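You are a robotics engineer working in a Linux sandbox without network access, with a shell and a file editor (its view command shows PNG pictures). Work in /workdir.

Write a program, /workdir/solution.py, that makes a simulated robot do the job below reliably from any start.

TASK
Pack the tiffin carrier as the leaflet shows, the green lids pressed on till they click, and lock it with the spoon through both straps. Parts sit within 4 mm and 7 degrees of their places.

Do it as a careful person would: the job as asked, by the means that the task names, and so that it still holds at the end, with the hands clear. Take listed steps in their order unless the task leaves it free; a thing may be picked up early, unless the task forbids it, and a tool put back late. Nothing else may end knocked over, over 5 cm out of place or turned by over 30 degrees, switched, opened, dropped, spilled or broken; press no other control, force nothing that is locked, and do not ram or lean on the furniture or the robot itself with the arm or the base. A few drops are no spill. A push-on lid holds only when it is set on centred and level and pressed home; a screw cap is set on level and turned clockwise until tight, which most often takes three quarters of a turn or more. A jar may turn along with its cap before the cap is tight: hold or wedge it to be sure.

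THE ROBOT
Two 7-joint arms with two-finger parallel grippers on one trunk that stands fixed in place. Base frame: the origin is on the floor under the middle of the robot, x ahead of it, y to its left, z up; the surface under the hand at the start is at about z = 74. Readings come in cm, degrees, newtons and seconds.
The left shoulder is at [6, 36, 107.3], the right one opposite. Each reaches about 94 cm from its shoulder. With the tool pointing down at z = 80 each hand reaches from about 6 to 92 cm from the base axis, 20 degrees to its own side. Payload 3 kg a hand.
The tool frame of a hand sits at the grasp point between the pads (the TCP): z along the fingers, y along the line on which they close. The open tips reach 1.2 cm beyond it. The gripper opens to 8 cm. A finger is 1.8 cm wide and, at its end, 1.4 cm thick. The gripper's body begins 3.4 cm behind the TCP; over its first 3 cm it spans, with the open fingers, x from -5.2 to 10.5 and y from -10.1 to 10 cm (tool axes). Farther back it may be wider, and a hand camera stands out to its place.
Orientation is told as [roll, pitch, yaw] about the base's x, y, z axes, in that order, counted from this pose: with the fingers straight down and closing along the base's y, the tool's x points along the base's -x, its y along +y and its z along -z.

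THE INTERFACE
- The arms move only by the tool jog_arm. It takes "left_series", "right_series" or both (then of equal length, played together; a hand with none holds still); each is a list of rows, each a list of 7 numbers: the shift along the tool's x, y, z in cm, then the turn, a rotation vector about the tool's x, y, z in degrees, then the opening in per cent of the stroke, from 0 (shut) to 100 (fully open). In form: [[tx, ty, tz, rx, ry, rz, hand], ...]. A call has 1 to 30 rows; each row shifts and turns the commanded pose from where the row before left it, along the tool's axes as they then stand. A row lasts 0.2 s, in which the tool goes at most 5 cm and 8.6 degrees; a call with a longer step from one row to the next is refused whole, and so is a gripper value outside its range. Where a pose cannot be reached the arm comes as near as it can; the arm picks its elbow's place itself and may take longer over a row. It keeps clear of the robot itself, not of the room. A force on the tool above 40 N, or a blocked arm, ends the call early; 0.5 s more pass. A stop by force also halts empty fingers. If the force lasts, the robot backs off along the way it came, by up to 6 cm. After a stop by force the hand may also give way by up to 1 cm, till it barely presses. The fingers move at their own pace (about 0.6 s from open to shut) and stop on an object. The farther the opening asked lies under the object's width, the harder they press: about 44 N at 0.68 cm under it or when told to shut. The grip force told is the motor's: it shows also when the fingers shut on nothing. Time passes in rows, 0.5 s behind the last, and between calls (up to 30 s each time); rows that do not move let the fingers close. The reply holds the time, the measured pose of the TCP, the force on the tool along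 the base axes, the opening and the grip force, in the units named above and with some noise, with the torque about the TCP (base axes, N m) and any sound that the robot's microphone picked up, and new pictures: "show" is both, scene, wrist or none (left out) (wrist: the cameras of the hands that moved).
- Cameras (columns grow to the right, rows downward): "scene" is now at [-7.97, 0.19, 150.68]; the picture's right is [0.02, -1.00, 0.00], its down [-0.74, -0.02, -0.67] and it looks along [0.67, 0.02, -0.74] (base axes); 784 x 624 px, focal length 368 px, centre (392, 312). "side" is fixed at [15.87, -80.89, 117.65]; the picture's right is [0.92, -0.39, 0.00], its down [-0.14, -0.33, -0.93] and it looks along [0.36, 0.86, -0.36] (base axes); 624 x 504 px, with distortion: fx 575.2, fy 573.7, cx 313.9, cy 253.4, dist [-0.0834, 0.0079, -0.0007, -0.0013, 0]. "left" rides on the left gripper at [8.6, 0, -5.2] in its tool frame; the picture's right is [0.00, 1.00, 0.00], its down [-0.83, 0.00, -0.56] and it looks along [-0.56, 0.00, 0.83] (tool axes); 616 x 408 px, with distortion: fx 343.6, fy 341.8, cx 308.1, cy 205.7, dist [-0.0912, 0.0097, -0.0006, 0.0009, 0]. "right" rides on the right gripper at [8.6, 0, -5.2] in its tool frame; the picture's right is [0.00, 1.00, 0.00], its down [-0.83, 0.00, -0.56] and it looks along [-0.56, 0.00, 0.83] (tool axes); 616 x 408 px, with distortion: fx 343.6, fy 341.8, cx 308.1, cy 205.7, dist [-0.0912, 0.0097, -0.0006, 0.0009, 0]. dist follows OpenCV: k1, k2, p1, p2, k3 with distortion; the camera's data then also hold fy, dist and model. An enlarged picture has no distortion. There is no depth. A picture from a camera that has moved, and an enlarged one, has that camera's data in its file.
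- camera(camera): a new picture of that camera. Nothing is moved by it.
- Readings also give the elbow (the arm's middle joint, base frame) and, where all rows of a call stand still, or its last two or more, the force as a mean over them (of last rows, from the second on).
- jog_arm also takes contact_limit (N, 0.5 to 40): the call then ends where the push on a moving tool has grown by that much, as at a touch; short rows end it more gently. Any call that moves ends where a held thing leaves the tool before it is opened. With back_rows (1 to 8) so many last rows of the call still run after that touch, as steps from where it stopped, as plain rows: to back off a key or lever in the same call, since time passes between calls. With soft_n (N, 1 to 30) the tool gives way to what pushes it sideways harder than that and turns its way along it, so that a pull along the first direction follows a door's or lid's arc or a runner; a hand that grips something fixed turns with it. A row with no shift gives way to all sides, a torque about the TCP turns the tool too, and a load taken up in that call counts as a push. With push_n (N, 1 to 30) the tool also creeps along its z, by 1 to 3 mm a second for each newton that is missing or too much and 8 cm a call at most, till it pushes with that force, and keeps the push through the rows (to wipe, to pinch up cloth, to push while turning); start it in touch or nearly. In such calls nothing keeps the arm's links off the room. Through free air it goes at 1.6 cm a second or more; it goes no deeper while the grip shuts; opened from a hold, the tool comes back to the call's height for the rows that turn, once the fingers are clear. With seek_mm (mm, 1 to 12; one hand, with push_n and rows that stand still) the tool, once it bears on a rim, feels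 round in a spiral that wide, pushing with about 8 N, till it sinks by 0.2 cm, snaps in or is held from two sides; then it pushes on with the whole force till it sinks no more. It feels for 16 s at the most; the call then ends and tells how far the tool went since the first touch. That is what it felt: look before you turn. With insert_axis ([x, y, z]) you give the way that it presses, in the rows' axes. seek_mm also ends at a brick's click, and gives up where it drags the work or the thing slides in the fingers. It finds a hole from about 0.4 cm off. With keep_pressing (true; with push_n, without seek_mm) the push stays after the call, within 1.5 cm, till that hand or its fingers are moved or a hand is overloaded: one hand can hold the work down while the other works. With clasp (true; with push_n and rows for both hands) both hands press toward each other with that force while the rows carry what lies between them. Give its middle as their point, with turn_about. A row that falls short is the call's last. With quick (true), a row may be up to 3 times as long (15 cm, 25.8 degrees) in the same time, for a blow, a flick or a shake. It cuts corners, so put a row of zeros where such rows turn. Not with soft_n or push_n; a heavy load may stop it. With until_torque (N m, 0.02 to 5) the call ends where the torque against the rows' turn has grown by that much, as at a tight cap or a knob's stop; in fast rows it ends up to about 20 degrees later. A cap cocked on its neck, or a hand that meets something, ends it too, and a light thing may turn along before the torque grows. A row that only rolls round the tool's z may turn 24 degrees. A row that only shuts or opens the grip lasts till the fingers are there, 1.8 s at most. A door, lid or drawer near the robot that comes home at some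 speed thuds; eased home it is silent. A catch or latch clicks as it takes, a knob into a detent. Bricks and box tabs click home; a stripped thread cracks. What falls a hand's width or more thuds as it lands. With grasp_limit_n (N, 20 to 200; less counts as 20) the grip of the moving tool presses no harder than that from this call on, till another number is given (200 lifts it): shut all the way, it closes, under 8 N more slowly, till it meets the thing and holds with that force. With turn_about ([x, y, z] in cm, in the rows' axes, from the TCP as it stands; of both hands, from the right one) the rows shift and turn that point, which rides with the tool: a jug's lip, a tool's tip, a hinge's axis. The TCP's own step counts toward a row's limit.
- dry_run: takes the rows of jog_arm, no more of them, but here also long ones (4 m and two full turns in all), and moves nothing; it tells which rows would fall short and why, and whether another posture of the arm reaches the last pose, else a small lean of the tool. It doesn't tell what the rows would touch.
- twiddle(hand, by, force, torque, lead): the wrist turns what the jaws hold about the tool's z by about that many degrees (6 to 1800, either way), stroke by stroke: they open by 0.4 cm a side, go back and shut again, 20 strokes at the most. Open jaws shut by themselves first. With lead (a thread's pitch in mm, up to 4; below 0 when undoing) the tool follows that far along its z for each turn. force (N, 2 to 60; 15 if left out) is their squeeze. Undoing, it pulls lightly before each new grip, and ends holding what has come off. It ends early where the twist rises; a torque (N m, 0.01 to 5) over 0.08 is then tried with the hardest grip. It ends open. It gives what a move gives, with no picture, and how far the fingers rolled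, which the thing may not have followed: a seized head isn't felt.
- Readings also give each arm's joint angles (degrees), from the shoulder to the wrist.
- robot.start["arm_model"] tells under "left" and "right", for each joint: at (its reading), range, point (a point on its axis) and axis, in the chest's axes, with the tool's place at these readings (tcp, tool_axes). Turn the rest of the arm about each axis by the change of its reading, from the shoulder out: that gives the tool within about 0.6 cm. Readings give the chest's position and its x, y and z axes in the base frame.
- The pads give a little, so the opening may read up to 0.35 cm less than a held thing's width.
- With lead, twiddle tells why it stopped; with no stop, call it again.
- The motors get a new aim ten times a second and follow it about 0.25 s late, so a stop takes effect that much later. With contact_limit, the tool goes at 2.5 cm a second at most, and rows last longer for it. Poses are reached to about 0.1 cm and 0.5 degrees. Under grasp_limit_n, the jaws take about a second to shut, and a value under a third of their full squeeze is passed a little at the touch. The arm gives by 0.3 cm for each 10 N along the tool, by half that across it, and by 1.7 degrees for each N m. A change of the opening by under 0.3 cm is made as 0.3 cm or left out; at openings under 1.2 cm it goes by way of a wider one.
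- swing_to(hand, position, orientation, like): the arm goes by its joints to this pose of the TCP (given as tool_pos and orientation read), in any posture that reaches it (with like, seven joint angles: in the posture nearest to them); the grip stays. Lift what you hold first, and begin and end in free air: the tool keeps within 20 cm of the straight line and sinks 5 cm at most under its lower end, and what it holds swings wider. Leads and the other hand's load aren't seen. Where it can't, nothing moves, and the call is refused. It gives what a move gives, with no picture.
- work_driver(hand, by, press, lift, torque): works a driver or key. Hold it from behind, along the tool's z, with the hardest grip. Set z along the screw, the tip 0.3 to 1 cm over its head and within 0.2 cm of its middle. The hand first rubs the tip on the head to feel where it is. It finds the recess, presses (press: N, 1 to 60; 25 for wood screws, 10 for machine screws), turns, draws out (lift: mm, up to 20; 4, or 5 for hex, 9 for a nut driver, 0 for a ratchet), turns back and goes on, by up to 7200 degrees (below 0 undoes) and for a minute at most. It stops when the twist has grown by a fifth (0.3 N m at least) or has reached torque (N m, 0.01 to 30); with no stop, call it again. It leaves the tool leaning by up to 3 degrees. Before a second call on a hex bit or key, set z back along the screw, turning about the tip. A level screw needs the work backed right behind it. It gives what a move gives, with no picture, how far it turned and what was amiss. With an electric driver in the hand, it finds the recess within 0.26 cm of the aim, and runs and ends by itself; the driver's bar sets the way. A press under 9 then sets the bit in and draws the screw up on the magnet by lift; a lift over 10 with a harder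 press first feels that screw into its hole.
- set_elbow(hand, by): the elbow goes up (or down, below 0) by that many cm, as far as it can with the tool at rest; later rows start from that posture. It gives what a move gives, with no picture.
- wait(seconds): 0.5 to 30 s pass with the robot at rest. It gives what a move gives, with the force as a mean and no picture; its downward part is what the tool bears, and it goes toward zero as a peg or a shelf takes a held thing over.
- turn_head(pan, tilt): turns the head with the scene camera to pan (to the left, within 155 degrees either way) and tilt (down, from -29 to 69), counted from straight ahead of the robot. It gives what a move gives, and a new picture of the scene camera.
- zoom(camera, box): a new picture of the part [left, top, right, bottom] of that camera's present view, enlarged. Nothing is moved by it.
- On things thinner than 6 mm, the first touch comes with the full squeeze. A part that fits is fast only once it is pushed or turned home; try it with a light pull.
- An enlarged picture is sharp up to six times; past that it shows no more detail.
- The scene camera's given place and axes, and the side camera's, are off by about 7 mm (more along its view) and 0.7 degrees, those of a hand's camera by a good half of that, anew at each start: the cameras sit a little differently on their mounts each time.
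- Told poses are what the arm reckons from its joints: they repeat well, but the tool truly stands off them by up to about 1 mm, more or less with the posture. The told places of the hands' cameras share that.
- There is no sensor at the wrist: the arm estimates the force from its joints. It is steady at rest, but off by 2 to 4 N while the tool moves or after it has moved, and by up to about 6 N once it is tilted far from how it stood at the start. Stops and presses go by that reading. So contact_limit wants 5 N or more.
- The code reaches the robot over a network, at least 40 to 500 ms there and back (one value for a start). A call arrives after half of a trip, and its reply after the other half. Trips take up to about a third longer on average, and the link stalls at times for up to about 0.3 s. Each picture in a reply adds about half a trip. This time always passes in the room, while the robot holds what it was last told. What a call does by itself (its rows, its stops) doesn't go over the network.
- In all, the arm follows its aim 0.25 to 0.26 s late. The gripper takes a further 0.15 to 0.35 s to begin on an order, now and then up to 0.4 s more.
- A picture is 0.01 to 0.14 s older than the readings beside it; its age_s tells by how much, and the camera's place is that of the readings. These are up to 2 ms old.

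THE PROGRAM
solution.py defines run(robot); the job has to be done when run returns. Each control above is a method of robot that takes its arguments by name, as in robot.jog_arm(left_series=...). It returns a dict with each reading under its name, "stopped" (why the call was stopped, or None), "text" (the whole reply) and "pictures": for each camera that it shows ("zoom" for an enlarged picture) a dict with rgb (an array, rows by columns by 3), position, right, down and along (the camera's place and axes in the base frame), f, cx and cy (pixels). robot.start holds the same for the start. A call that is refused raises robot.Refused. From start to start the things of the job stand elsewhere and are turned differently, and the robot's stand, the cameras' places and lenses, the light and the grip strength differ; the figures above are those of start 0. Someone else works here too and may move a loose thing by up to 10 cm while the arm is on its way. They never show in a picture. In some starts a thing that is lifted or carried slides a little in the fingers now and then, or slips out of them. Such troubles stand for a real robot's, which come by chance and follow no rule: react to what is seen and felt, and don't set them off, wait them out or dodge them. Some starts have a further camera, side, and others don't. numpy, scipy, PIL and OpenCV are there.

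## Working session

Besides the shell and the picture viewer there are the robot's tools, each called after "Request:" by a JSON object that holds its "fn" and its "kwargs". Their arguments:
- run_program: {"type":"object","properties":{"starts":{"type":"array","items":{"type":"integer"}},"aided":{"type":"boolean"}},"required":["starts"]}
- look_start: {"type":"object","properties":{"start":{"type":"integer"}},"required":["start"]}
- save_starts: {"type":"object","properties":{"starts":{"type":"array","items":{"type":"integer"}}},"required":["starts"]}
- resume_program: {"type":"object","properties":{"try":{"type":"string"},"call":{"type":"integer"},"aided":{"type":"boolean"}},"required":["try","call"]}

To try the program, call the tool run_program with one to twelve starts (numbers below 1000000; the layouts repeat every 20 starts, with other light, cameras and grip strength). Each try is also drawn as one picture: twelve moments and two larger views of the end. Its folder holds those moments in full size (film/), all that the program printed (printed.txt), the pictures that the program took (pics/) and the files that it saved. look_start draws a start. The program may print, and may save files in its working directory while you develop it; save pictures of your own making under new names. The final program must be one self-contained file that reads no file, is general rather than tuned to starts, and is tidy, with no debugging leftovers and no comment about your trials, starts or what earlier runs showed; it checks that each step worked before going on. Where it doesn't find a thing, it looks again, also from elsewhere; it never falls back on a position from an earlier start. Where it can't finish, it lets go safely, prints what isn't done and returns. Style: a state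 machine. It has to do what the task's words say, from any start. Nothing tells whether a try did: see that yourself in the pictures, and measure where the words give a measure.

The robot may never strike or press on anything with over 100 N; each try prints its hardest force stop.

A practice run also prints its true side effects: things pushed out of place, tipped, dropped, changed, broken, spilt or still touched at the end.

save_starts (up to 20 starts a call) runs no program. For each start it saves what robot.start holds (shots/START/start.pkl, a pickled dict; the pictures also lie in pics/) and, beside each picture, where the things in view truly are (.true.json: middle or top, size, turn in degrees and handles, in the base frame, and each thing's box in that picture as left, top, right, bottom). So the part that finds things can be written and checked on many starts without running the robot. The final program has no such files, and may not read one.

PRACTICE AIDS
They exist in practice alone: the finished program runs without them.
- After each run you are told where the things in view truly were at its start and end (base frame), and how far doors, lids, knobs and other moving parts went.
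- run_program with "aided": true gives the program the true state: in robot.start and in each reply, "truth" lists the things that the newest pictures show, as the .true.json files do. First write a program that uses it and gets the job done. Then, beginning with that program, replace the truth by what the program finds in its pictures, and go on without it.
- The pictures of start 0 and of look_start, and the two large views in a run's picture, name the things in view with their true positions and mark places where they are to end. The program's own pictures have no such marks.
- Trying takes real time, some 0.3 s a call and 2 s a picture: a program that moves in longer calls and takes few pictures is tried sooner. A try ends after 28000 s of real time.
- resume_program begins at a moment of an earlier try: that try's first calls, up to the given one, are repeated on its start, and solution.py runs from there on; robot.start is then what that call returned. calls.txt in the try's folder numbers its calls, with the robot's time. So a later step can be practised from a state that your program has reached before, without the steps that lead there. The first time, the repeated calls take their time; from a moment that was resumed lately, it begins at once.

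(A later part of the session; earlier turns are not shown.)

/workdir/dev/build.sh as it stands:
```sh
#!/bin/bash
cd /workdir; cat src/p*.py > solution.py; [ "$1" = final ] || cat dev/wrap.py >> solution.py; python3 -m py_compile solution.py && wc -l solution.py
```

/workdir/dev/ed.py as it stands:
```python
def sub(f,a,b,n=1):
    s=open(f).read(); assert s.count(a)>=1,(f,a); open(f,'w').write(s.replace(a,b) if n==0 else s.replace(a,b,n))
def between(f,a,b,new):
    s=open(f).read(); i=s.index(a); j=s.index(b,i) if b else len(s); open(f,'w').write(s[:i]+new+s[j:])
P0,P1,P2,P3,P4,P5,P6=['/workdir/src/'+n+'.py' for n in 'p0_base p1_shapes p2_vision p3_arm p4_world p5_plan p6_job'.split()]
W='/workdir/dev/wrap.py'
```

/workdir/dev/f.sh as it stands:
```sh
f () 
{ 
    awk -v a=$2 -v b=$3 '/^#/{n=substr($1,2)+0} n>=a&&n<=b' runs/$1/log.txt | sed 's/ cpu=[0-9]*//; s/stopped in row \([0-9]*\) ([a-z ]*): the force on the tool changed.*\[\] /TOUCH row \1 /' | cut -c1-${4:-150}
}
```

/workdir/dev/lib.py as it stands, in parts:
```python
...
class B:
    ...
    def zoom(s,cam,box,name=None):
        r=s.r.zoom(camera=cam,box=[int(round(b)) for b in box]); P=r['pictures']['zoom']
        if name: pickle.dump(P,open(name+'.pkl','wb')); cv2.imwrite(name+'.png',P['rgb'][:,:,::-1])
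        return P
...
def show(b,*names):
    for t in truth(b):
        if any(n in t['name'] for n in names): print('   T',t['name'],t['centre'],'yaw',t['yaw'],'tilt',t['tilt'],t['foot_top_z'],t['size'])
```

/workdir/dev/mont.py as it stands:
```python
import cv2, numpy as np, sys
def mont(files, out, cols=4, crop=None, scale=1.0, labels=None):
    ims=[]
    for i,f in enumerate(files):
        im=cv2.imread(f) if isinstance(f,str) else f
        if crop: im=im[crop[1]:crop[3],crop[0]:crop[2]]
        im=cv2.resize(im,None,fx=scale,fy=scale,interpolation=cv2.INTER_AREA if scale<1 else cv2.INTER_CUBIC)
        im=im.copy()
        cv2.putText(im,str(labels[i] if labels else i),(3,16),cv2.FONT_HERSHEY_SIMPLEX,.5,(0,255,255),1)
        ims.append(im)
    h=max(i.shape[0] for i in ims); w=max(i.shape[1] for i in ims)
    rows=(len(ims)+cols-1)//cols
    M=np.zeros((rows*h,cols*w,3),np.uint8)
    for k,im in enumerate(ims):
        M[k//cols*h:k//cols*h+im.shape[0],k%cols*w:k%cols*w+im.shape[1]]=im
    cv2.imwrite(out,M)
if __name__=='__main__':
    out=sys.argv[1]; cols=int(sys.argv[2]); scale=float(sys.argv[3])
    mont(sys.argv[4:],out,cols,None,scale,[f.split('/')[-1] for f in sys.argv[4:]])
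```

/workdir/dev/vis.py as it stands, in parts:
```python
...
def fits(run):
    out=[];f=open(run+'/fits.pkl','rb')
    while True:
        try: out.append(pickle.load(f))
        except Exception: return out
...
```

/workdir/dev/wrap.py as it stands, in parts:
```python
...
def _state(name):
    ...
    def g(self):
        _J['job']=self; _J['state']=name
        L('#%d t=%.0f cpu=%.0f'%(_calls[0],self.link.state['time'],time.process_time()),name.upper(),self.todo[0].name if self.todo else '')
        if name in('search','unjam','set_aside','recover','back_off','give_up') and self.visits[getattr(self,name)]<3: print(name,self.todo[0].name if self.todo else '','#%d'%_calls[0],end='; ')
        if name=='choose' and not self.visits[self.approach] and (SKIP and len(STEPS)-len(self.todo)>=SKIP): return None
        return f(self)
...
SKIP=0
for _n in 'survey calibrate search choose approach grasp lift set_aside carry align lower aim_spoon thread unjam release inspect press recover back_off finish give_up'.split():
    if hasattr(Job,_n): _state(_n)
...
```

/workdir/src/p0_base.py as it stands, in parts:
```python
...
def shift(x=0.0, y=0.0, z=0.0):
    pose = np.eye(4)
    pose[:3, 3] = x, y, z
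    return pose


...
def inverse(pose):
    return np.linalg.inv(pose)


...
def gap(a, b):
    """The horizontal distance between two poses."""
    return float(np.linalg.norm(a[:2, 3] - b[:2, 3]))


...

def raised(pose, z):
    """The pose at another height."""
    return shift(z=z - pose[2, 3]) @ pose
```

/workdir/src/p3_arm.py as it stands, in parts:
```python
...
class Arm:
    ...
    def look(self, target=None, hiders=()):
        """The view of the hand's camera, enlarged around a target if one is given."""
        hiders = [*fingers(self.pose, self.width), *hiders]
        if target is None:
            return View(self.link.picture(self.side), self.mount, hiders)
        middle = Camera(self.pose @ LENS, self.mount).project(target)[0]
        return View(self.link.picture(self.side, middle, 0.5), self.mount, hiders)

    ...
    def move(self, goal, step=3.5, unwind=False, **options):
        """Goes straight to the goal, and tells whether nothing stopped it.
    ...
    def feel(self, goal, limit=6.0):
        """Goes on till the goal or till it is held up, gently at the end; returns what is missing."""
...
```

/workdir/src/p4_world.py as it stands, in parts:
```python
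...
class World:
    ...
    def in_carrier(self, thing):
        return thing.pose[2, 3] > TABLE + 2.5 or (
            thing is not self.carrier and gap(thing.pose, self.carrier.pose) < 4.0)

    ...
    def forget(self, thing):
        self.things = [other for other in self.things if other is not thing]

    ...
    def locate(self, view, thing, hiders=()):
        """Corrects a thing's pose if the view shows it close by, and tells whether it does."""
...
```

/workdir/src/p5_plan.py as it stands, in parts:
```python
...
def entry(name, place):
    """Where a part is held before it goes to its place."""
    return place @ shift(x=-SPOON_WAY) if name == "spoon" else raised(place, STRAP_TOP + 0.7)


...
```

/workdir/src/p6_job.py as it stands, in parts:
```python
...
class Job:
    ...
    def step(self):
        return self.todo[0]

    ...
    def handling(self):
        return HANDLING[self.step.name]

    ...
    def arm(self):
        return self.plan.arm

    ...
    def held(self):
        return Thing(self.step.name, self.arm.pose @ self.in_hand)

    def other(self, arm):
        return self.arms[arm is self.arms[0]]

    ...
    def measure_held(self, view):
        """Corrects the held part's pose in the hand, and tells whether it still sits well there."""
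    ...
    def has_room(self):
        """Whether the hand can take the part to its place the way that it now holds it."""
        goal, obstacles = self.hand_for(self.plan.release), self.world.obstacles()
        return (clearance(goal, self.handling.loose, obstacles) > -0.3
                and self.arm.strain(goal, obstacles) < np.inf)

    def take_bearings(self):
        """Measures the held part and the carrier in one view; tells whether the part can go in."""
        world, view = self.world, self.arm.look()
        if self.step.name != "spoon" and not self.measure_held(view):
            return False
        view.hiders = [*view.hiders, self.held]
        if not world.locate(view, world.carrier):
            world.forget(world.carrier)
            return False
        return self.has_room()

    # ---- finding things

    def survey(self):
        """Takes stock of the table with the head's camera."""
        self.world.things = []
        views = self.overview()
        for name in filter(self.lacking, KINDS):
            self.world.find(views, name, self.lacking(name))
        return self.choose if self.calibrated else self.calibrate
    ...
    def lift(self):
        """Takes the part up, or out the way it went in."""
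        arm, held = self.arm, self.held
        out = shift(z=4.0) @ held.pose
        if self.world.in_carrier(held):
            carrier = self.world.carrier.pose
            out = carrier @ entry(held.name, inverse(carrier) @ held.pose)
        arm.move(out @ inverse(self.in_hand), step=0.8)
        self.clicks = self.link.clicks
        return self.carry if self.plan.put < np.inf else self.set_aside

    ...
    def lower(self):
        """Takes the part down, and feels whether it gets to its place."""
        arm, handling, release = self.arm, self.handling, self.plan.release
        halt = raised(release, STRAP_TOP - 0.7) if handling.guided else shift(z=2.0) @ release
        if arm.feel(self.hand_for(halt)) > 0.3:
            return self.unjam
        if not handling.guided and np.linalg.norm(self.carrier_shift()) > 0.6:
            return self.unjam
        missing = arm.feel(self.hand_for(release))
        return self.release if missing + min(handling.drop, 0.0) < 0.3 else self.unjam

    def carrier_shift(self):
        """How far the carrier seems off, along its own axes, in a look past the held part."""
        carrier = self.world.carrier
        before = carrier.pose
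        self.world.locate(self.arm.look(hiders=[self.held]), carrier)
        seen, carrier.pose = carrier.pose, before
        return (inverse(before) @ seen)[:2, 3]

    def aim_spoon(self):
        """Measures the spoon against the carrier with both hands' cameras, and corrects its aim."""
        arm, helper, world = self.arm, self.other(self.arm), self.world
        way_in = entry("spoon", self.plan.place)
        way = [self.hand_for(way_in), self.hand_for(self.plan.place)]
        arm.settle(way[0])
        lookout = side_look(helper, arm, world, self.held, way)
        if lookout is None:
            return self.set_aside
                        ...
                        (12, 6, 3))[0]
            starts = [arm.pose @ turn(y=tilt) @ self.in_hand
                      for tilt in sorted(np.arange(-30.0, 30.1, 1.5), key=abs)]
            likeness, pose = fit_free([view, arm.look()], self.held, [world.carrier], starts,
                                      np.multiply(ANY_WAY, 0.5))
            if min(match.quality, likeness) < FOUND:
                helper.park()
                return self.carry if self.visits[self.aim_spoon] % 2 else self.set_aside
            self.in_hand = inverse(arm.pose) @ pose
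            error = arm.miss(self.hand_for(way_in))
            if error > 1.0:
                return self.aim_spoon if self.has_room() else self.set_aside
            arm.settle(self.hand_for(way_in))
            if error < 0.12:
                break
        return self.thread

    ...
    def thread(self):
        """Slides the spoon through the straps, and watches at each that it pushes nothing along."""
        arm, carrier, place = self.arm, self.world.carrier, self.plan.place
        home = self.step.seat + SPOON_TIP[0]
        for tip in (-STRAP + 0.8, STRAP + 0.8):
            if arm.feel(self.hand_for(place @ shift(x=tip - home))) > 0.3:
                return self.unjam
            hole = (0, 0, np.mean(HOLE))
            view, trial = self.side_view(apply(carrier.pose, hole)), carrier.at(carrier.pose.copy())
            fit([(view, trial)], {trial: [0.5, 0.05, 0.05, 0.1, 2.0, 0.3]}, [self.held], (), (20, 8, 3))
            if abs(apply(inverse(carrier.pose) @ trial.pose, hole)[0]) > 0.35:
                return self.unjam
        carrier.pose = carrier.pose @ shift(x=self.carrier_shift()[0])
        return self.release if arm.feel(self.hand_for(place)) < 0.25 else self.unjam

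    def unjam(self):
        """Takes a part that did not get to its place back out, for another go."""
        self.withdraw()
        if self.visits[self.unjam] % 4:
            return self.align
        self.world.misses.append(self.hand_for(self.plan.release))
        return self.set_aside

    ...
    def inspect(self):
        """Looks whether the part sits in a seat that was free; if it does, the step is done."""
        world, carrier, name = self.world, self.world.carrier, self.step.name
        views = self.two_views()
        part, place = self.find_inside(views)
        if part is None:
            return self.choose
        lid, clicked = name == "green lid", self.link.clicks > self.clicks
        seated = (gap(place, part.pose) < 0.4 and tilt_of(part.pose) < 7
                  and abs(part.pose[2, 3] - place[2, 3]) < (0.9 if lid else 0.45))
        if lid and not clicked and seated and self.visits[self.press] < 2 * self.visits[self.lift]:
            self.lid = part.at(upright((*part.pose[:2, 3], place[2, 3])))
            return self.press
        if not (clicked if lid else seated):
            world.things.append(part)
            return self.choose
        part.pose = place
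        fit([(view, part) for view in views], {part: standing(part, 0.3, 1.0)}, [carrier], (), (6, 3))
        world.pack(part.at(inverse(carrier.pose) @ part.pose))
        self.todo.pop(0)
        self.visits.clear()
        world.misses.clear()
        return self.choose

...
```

```bash
cd /workdir && source dev/f.sh; f 024_start18 48 62 170; for s in 13 15 17; do echo == $s; grep -B6 -A7 "RECOVER" runs/024_start$s/log.txt | sed 's/ cpu=[0-9]*//' | cut -c1-190; done; sed -n 54,60p runs/024_start18/calls.txt | cut -c1-400
```

```text
#50 t=106 GRASP rice tin
   feel -0.04 miss 0.05 F [2.1, 0.8, -1.1]
   grip 0.0 0.34 26.1 F [2.1, 0.9, -1.0]
#55 t=115 LIFT rice tin
#56 t=117 CARRY rice tin
     #57 jog_arm stopped in row 6 (left hand): the held thing left the tool; the commanded pose is now the  [] F [-0.6, 0.2, 0.2] [46.44, 8.77, 100.96]
     #57 SLIDE rice tin carry [-1.0,-26.8,54.2,52.0,-7.9] w 0.0 z 101
#57 t=119 RECOVER rice tin
     #58 jog_arm  ['heard: thud'] F [0.6, 0.8, -0.4] [46.47, 8.8, 100.92]
   grip 1.6 1.6 0.0 F [0.6, 0.8, -0.4]
#59 t=122 CHOOSE rice tin
#59 t=122 SEARCH rice tin
   find p19l rice tin [0.08,0.07,0.05]
   find p20l rice tin []
   find p22S rice tin [0.12,0.11,0.11,0.1]
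   find p25r rice tin [0.05,0.04,0.04]
   find p26r rice tin []
   find p27r rice tin [0.09,0.05,0.02,0.01]
   find p28r rice tin [0.06,0.02]
   find p29l rice tin []
   find p30l rice tin [0.09]
   find p31l rice tin [0.06,0.06,0.05,0.05]
   find p32l rice tin [0.08,0.06,0.06,0.05]
   find p33l rice tin [0.33,0.14,0.12,0.09]
   find p34l rice tin [0.08,0.05,0.05,0.05]
== 13
   feel 0.01 miss 0.06 F [1.9, 1.4, 1.3]
   grip 0.0 2.28 31.3 F [1.6, 1.1, 0.9]
#469 t=880 LIFT tiffin lid
#470 t=883 CARRY tiffin lid
     #471 jog_arm stopped in row 3 (left hand): the held thing left the tool; the commanded pose is now the  [] F [1.7, 0.7, -0.4] [58.55, 20.75, 89.75]
     #471 SLIDE tiffin lid carry [-0.0,0.9,13.1,0.0,179.0] w 0.0 z 90
#471 t=884 RECOVER tiffin lid
   grip 3.4 3.4 0.1 F [1.5, 0.5, 0.2]
#473 t=889 CHOOSE tiffin lid
#473 t=889 SEARCH tiffin lid
   find p91l tiffin lid [58.5,21.6] err[-0.11,-0.03,0.0] [0.81,0.06]
#476 t=892 CHOOSE tiffin lid
   plan left take 0.0 put 0.1 [58.5,21.6,74.4] yaw 0 place [0.12,-0.02,14.2] 135
#476 t=892 APPROACH tiffin lid
== 15
   feel -0.01 miss 0.04 F [1.4, -1.1, 1.1]
   grip 0.0 0.31 39.2 F [1.5, -0.7, 1.2]
#349 t=712 LIFT empty tin
#350 t=714 CARRY empty tin
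     #351 jog_arm stopped in row 4 (left hand): the held thing left the tool; the commanded pose is now the  [] F [1.8, 0.3, -0.1] [52.7, 34.94, 95.82]
     #351 SLIDE empty tin carry [-0.1,6.4,16.4,1.0,2.0] w 0.0 z 96
#351 t=716 RECOVER empty tin
   grip 1.6 1.6 0.1 F [1.9, 0.3, 0.2]
#353 t=720 CHOOSE empty tin
#353 t=720 SEARCH empty tin
   find p70l empty tin [53.6,34.7] err[-0.02,-0.02,0.01] yaw-0.0 TILT1 [0.59,0.14,0.12,0.12]
#356 t=725 CHOOSE empty tin
   plan left take 0.1 put 0.0 [53.6,34.7,74.4] yaw 89 place [0.0,0.0,9.6] 0
#356 t=725 APPROACH empty tin
== 17
   loc p37r chutney pot L0.85 q0.85 n151 d [-0.05,-0.0,0.0] -0.0 err[0.06,0.04,0.0] 
#161 t=333 GRASP chutney pot
   feel -0.01 miss 0.05 F [0.0, -0.4, 0.5]
   grip 3.6 3.93 17.3 F [0.1, -0.4, 1.0]
#165 t=341 LIFT chutney pot
     #166 jog_arm stopped in row 8 (right hand): the held thing left the tool; the commanded pose is now the [] F [-0.7, -0.4, -1.0] [45.34, -32.77, 80.69]
#166 t=343 RECOVER chutney pot
   grip 4.4 4.41 0.1 F [-0.8, -0.4, -0.8]
#168 t=349 CHOOSE chutney pot
#168 t=349 SEARCH chutney pot
   find p38r chutney pot [45.5,-32.3] err[-0.01,0.04,0.0] [0.65]
#171 t=353 CHOOSE chutney pot
   plan right take 0.1 put 4.8 [45.5,-32.3,74.4] yaw -90 place [2.5,-0.06,5.6] -165
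#171 t=353 APPROACH chutney pot
54 113.2 s jog_arm
55 114.8 s jog_arm
56 117.0 s jog_arm
57 118.6 s jog_arm
58 120.2 s jog_arm
59 121.6 s jog_arm
60 123.7 s swing_to
```

View /workdir/runs/024_start18/film.png

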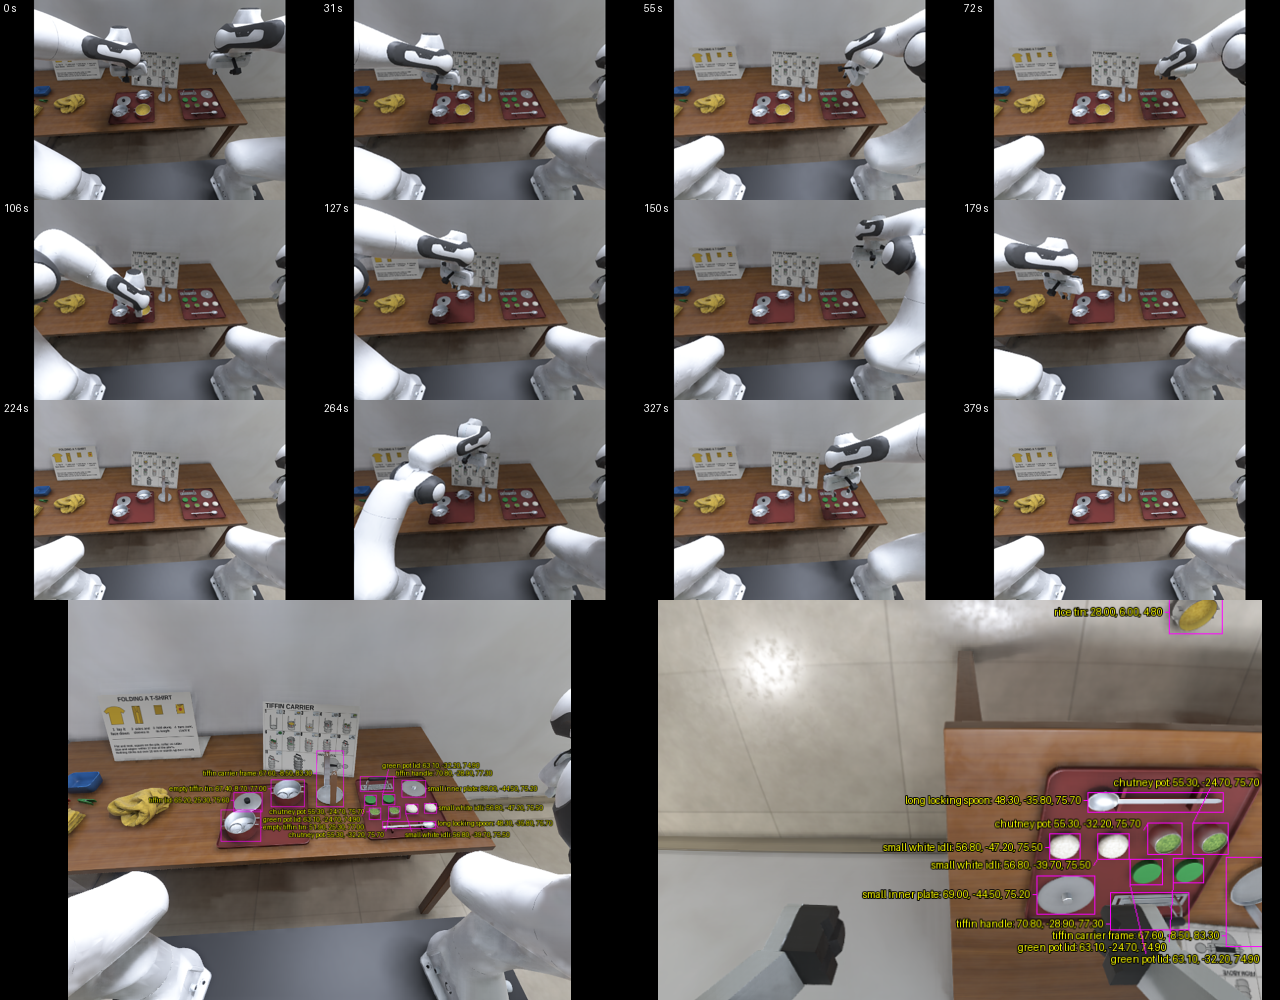

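```bash
cd /workdir && source dev/f.sh; cat runs/024_start24/printed.txt | cut -c1-200; for s in 24 16 14 29; do echo == $s; grep -A22 "AIM_SPOON" runs/024_start$s/log.txt | grep "free\|loc" | cut -c1-140;  grep -A3 "CARRY spoon" runs/024_start$s/log.txt | grep "loc" | cut -c1-140; done; grep -c UNJAM runs/024_*/log.txt | tr '\n' ' '
```

```text
The carrier is packed and locked.
t=1085 cpu=120 calls=582
== 24
   free ['p105L', 'p106r'] spoon L0.69 d [-0.15,-0.07,-0.05] [-1.6,-0.3,0.9] err[0.06,-0.04,-0.07] yaw0.1 TILT1
   free ['p107L', 'p108r'] spoon L0.69 d [-0.18,-0.04,0.05] [-0.6,0.3,-0.1] err[0.05,-0.28,0.27] yaw-0.1 TILT1
   free ['p109L', 'p110r'] spoon L0.66 d [-0.06,0.03,0.0] [0.2,0.0,-0.2] err[0.02,-0.28,0.01] yaw-0.4 TILT2
   loc p113r carrier L0.51 q0.51 n681 d [-0.28,-0.02,0.02] 0.2 err[-0.03,0.09,0.01] yaw-0.3 
   loc p114r carrier L0.55 q0.55 n790 d [0.05,0.07,0.02] 0.6 err[0.06,0.03,0.02] yaw0.0 
   loc p115r carrier L0.52 q0.52 n722 d [-0.08,-0.1,-0.0] -0.5 err[-0.04,0.12,0.01] yaw-0.4 
   free ['p114r', 'p115r'] spoon L0.53 d [0.36,0.05,-0.11] [0.1,-0.1,0.1] err[0.07,0.08,-0.06] yaw-0.1
   loc p104r carrier L0.61 q0.61 n528 d [0.3,0.02,0.03] 0.8 err[0.08,-0.19,-0.0] yaw0.4 
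== 16
   free ['p103L', 'p104r'] spoon L0.67 d [0.0,0.03,-0.06] [0.2,0.3,-0.6] err[0.1,0.05,0.0] yaw-0.5
   loc p107r carrier L0.39 q0.39 n728 d [0.24,-0.04,-0.03] 0.5 err[0.02,-0.16,-0.02] yaw0.5 
   loc p108r carrier L0.48 q0.48 n703 d [-0.23,-0.14,0.01] -0.3 err[-0.1,0.06,0.01] yaw-0.3 
   loc p109r carrier L0.51 q0.51 n666 d [-0.1,0.11,-0.01] 0.4 err[0.0,0.17,-0.01] yaw0.1 
   free ['p108r', 'p109r'] spoon L0.60 d [-0.27,-0.06,-0.15] [0.5,0.1,0.3] err[-0.02,0.16,-0.12] yaw-0.7
   loc p102r carrier L0.48 q0.48 n461 d [0.02,0.04,0.02] -0.3 err[0.04,0.09,0.0] yaw0.0 
== 14
   free ['p105L', 'p106r'] spoon L0.54 d [-0.11,-0.09,0.03] [-1.6,-0.1,0.8] err[0.02,-0.14,0.05] yaw0.3
   free ['p107L', 'p108r'] spoon L0.56 d [-0.12,0.02,0.03] [1.0,0.1,-0.2] err[-0.01,-0.22,0.21] yaw0.2 TILT1
   free ['p109L', 'p110r'] spoon L0.53 d [0.11,-0.02,-0.02] [-1.1,0.1,0.0] err[0.0,-0.15,0.08] yaw-0.2
   loc p113r carrier L0.49 q0.49 n683 d [-0.02,0.05,-0.03] -0.5 err[-0.01,-0.37,-0.03] yaw-0.9 
   loc p114r carrier L0.48 q0.48 n767 d [0.28,0.18,0.02] -0.6 err[-0.04,-0.06,0.02] yaw-1.0 
   loc p115r carrier L0.56 q0.56 n681 d [0.08,-0.14,-0.04] 0.6 err[0.12,-0.04,-0.02] yaw-0.4 
   free ['p114r', 'p115r'] spoon L0.67 d [-0.14,-0.06,-0.1] [1.2,0.1,-0.0] err[0.1,0.15,-0.07] yaw-0.6
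   loc p104r carrier L0.55 q0.55 n528 d [-0.25,-0.19,0.06] -0.2 err[0.14,-0.27,0.0] yaw-0.4 
== 29
   free ['p104L', 'p105r'] spoon L0.75 d [-0.51,0.05,0.04] [-1.1,-0.1,0.1] err[-0.36,0.03,0.06] yaw-0.0
   free ['p106L', 'p107r'] spoon L0.76 d [-0.03,0.0,0.03] [-0.0,0.0,-0.0] err[-0.37,0.02,0.16] yaw-0.1 TILT1
   loc p110r carrier L0.54 q0.54 n756 d [-0.0,-0.06,-0.01] 0.2 err[-0.25,0.09,-0.01] yaw0.2 
   loc p111r carrier L0.55 q0.55 n742 d [0.16,-0.02,-0.02] -0.0 err[-0.09,0.14,-0.03] yaw-0.0 
   loc p112r carrier L0.56 q0.56 n694 d [-0.09,-0.1,0.03] 0.1 err[-0.17,0.03,0.0] yaw0.1 
   free ['p111r', 'p112r'] spoon L0.70 d [0.28,0.06,-0.08] [0.4,-0.0,-0.1] err[0.01,-0.03,-0.04] yaw-0.2
   loc p103r carrier L0.60 q0.60 n504 d [-0.14,0.07,0.03] -0.1 err[-0.25,0.15,-0.01] yaw0.0 
runs/024_start13/log.txt:0 runs/024_start14/log.txt:0 runs/024_start15/log.txt:0 runs/024_start16/log.txt:0 runs/024_start17/log.txt:0 runs/024_start18/log.txt:0 runs/024_start19/log.txt:0 runs/024_start24/log.txt:0 runs/024_start29/log.txt:0 runs/024_start30/log.txt:0 
```

Request:
{"fn": "look_start", "kwargs": {"start": 24}}

```text
time: 0.0
left_tool_pos: [53.86, 23.8, 100.98]
left_orientation: [0.0, 0.0, 0.0]
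left_wrist_force: [0.0, 0.0, 0.0]
left_ft_torque: [0.0, 0.0, 0.0]
left_width: 7.99
left_gripper_force: 0.1
left_joint angles: [9.0, -4.8, 5.2, 133.8, 0.6, 51.0, 13.8]
left_elbow: [11.31, 34.41, 139.49]
right_tool_pos: [61.24, -29.53, 106.24]
right_orientation: [0.0, 0.0, 0.1]
right_wrist_force: [0.0, 0.0, 0.0]
right_ft_torque: [0.0, 0.0, 0.0]
right_width: 7.99
right_gripper_force: 0.0
right_joint angles: [4.6, 1.9, 2.1, 117.4, -0.1, 60.6, 6.6]
right_elbow: [15.31, -34.99, 138.62]
chest position: [0.0, -0.01, 107.31]
chest axes: [[1.0, 0.0, 0.0], [0.0, 1.0, 0.0], [0.0, 0.0, 1.0]]
head pan, tilt: [4.4, 46.1]
pictures: runs/025_start24/pics/000_scene.png, runs/025_start24/pics/000_right.png, runs/025_start24/pics/000_left.png, runs/025_start24/pics/000_side.png
```

View /workdir/runs/025_start24/pics/000_right.png

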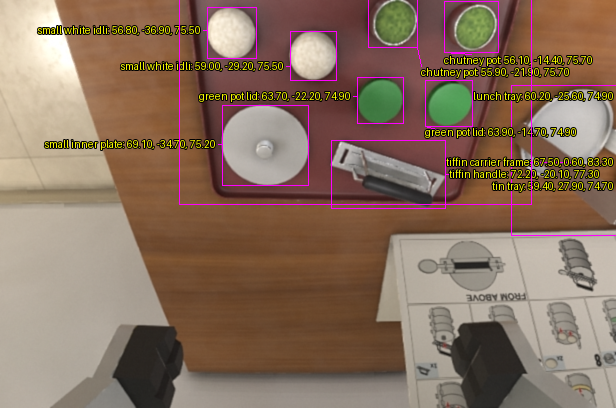

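```bash
cd /workdir && ls runs/025_start24 runs/025_start24/pics runs/024_start24/film; python3 - <<'E'
import sys; sys.path.insert(0,'dev')
from vis import *
R=fits('runs/024_start24')
for t in R[-1]['truth']:
    if 'spoon' in t['name'] or 'frame' in t['name']: print(t)
E
```

```text
runs/024_start24/film:
00_0s.png
01_45s.png
02_82s.png
03_127s.png
04_181s.png
05_256s.png
06_360s.png
07_499s.png
08_686s.png
09_809s.png
10_947s.png
11_1085s.png

runs/025_start24:
pics

runs/025_start24/pics:
000_left.json
000_left.png
000_right.json
000_right.png
000_scene.json
000_scene.png
000_side.json
000_side.png
{'name': 'tiffin carrier frame', 'centre': [67.6, 0.6, 83.3], 'size': [12.0, 11.1, 18.7], 'yaw': -92.0, 'tilt': 0, 'foot_top_z': [74.0, 92.7]}
{'name': 'long locking spoon', 'centre': [67.4, -1.1, 91.1], 'size': [19.5, 3.1, 0.8], 'yaw': -92.0, 'tilt': 0, 'foot_top_z': [90.7, 91.5]}
```

```bash
cd /workdir && ls -t view pics | head -40; ls runs | head -20
```

```text
view:
a.png
b.png
all.png

pics:
002_start0
003_start0
004_start0
005_start0
006_start0
007_start0
008_start0
009_start0
010_start0
011_start0
011_start1
011_start3
012_start0
012_start1
012_start3
013_start25
013_start27
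013_start28
013_start34
013_start36
```

```bash
cd /workdir && for r in 001 002 003 004; do echo $r; ls runs/${r}_start0/pics 2>/dev/null | head -30 | tr '\n' ' '; echo; done; ls -d runs/00* | tr '\n' ' '; ls pics/002_start0 pics/003_start0 | head -40
```

```text
001

002
000_left.json 000_left.png 000_right.json 000_right.png 000_scene.json 000_scene.png 000_side.json 000_side.png 002_zoom.json 002_zoom.png 003_zoom.json 003_zoom.png 004_zoom.json 004_zoom.png 005_zoom.json 005_zoom.png 006_zoom.json 006_zoom.png 007_zoom.json 007_zoom.png 009_zoom.json 009_zoom.png 010_zoom.json 010_zoom.png 011_zoom.json 011_zoom.png 
003
000_left.json 000_left.png 000_right.json 000_right.png 000_scene.json 000_scene.png 000_side.json 000_side.png 004_zoom.json 004_zoom.png 005_zoom.json 005_zoom.png 008_zoom.json 008_zoom.png 009_zoom.json 009_zoom.png 012_zoom.json 012_zoom.png 013_zoom.json 013_zoom.png 
004
000_left.json 000_left.png 000_right.json 000_right.png 000_scene.json 000_scene.png 000_side.json 000_side.png 002_zoom.json 002_zoom.png 005_zoom.json 005_zoom.png 007_zoom.json 007_zoom.png 010_zoom.json 010_zoom.png 012_zoom.json 012_zoom.png 015_zoom.json 015_zoom.png 017_zoom.json 017_zoom.png 021_zoom.json 021_zoom.png 024_zoom.json 024_zoom.png 026_zoom.json 026_zoom.png 029_zoom.json 029_zoom.png 
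runs/002_start0 runs/003_start0 runs/004_start0 runs/005_start0 runs/006_start0 runs/007_start0 runs/008_start0 runs/009_start0 ls: cannot access 'pics/002_start0': No such file or directory
ls: cannot access 'pics/003_start0': No such file or directory
```

```bash
cd /workdir && python3 - <<'E'
import cv2,glob,numpy as np
fs=sorted(glob.glob('runs/003_start0/pics/*zoom.png'))
ims=[cv2.resize(cv2.imread(f),(500,331),interpolation=cv2.INTER_AREA) for f in fs]
print(fs,cv2.imread(fs[0]).shape)
cv2.imwrite('/tmp/show.png',np.vstack([np.hstack(ims[:3]),np.hstack(ims[3:6])]))
E
```

```text
['runs/003_start0/pics/004_zoom.png', 'runs/003_start0/pics/005_zoom.png', 'runs/003_start0/pics/008_zoom.png', 'runs/003_start0/pics/009_zoom.png', 'runs/003_start0/pics/012_zoom.png', 'runs/003_start0/pics/013_zoom.png'] (503, 624, 3)
```

View /tmp/show.png

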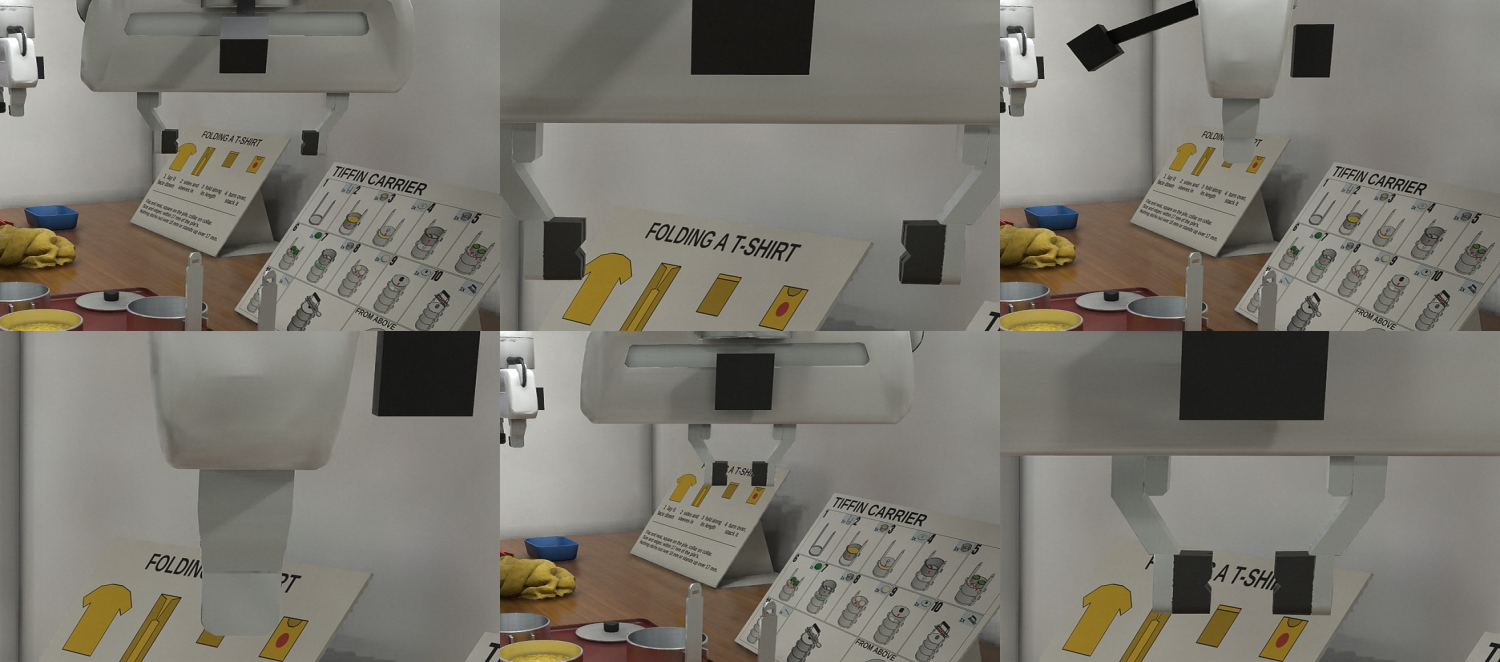

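```bash
cd /workdir && python3 - <<'E'
import cv2,glob,numpy as np
fs=sorted(glob.glob('runs/002_start0/pics/*zoom.png'))
ims=[cv2.resize(cv2.imread(f),(400,290),interpolation=cv2.INTER_AREA) for f in fs]
print([f[-12:] for f in fs])
cv2.imwrite('/tmp/show.png',np.vstack([np.hstack(ims[i:i+3]) for i in (0,3,6)]))
E
```

```text
['002_zoom.png', '003_zoom.png', '004_zoom.png', '005_zoom.png', '006_zoom.png', '007_zoom.png', '009_zoom.png', '010_zoom.png', '011_zoom.png']
```

View /tmp/show.png

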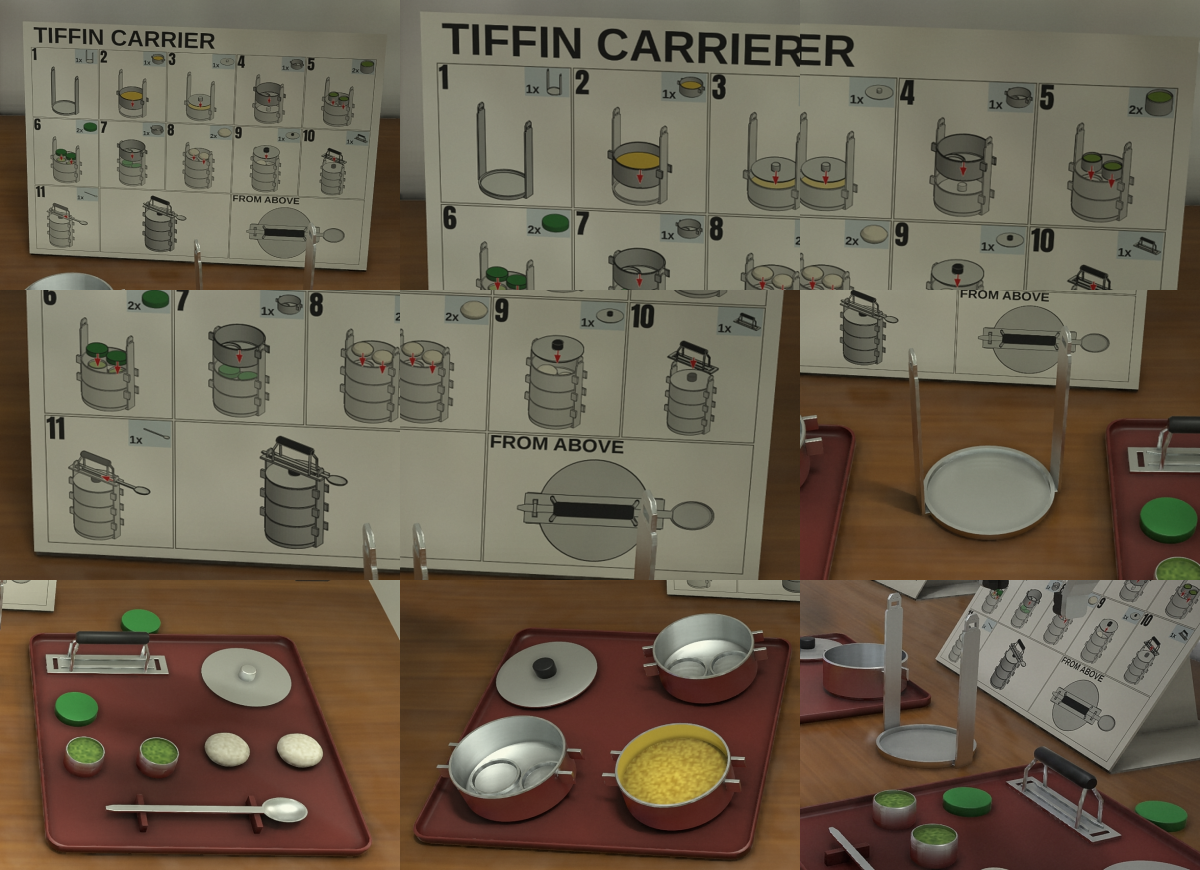

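```bash
cd /workdir && cat > /tmp/e.py <<'E'
from ed import *
sub(P0,'''def raised(pose, z):''','''def abreast(pose, other):
    """The pose, slid along its own x till it is abreast of the other."""
    return pose @ shift(x=(inverse(pose) @ other)[0, 3])


def raised(pose, z):''')
sub(P6,'if not handling.guided and np.linalg.norm(self.carrier_shift()) > 0.6:','if not handling.guided and self.carrier_moved():')
between(P6,'    def carrier_shift','    def aim_spoon','''    def carrier_moved(self):
        """Whether a look from inside the carrier, which is too close to measure it, shows a shift."""
        carrier = self.world.carrier
        before = carrier.pose
        self.world.locate(self.arm.look(hiders=[self.held]), carrier)
        seen, carrier.pose = carrier.pose, before
        return gap(seen, before) > 0.6

''')
sub(P6,'''        carrier.pose = carrier.pose @ shift(x=self.carrier_shift()[0])
''','')
between(P6,'    def take_bearings','    # ---- finding things','''    def take_bearings(self):
        """Measures the held part and the carrier in one view; tells whether the part can go in."""
        world, carrier, view = self.world, self.world.carrier, self.arm.look()
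        spoon, before = self.step.name == "spoon", carrier.pose
        if not spoon and not self.measure_held(view):
            return False
        view.hiders = [*view.hiders, self.held]
        if not world.locate(view, carrier):
            world.forget(carrier)
            return False
        if spoon and gap(before, carrier.pose) < 0.6:
            # This view runs along the spoon's way, and tells little of how long that is.
            carrier.pose = abreast(carrier.pose, before)
        return self.has_room()

''')
sub(P6,'''            self.in_hand = inverse(arm.pose) @ pose
            error''','''            self.in_hand = inverse(arm.pose) @ abreast(pose, self.held.pose)
            error''')
between(P6,'''        arm, held = self.arm, self.held
        out =''','        arm.move(out @','''        arm, held, carrier = self.arm, self.held, self.world.carrier.pose
        out = shift(z=4.0) @ held.pose
        if self.world.in_carrier(held):
            if held.name == "spoon" and gap(held.pose, carrier @ self.plan.place) < 1.0:
                return self.slide
            out = carrier @ entry(held.name, inverse(carrier) @ held.pose)
''')
sub(P6,'''    def unjam(self):''','''    def slide(self):
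        """Moves a spoon that is already through both straps along to its place."""
        goal = abreast(self.held.pose, self.world.carrier.pose @ self.plan.place)
        self.arm.feel(goal @ inverse(self.in_hand))
        return self.release

    def unjam(self):''')
sub(P6,'''        seated = (gap(place, part.pose) < 0.4 and''','''        seated = (gap(place, part.pose) < (0.3 if name == "spoon" else 0.4) and''')
sub(W,'aim_spoon thread unjam','aim_spoon thread slide unjam')
sub(W,"('search','unjam',","('search','unjam','slide',")
E
PYTHONPATH=dev python3 /tmp/e.py && dev/build.sh
```

```text
2018 solution.py
```

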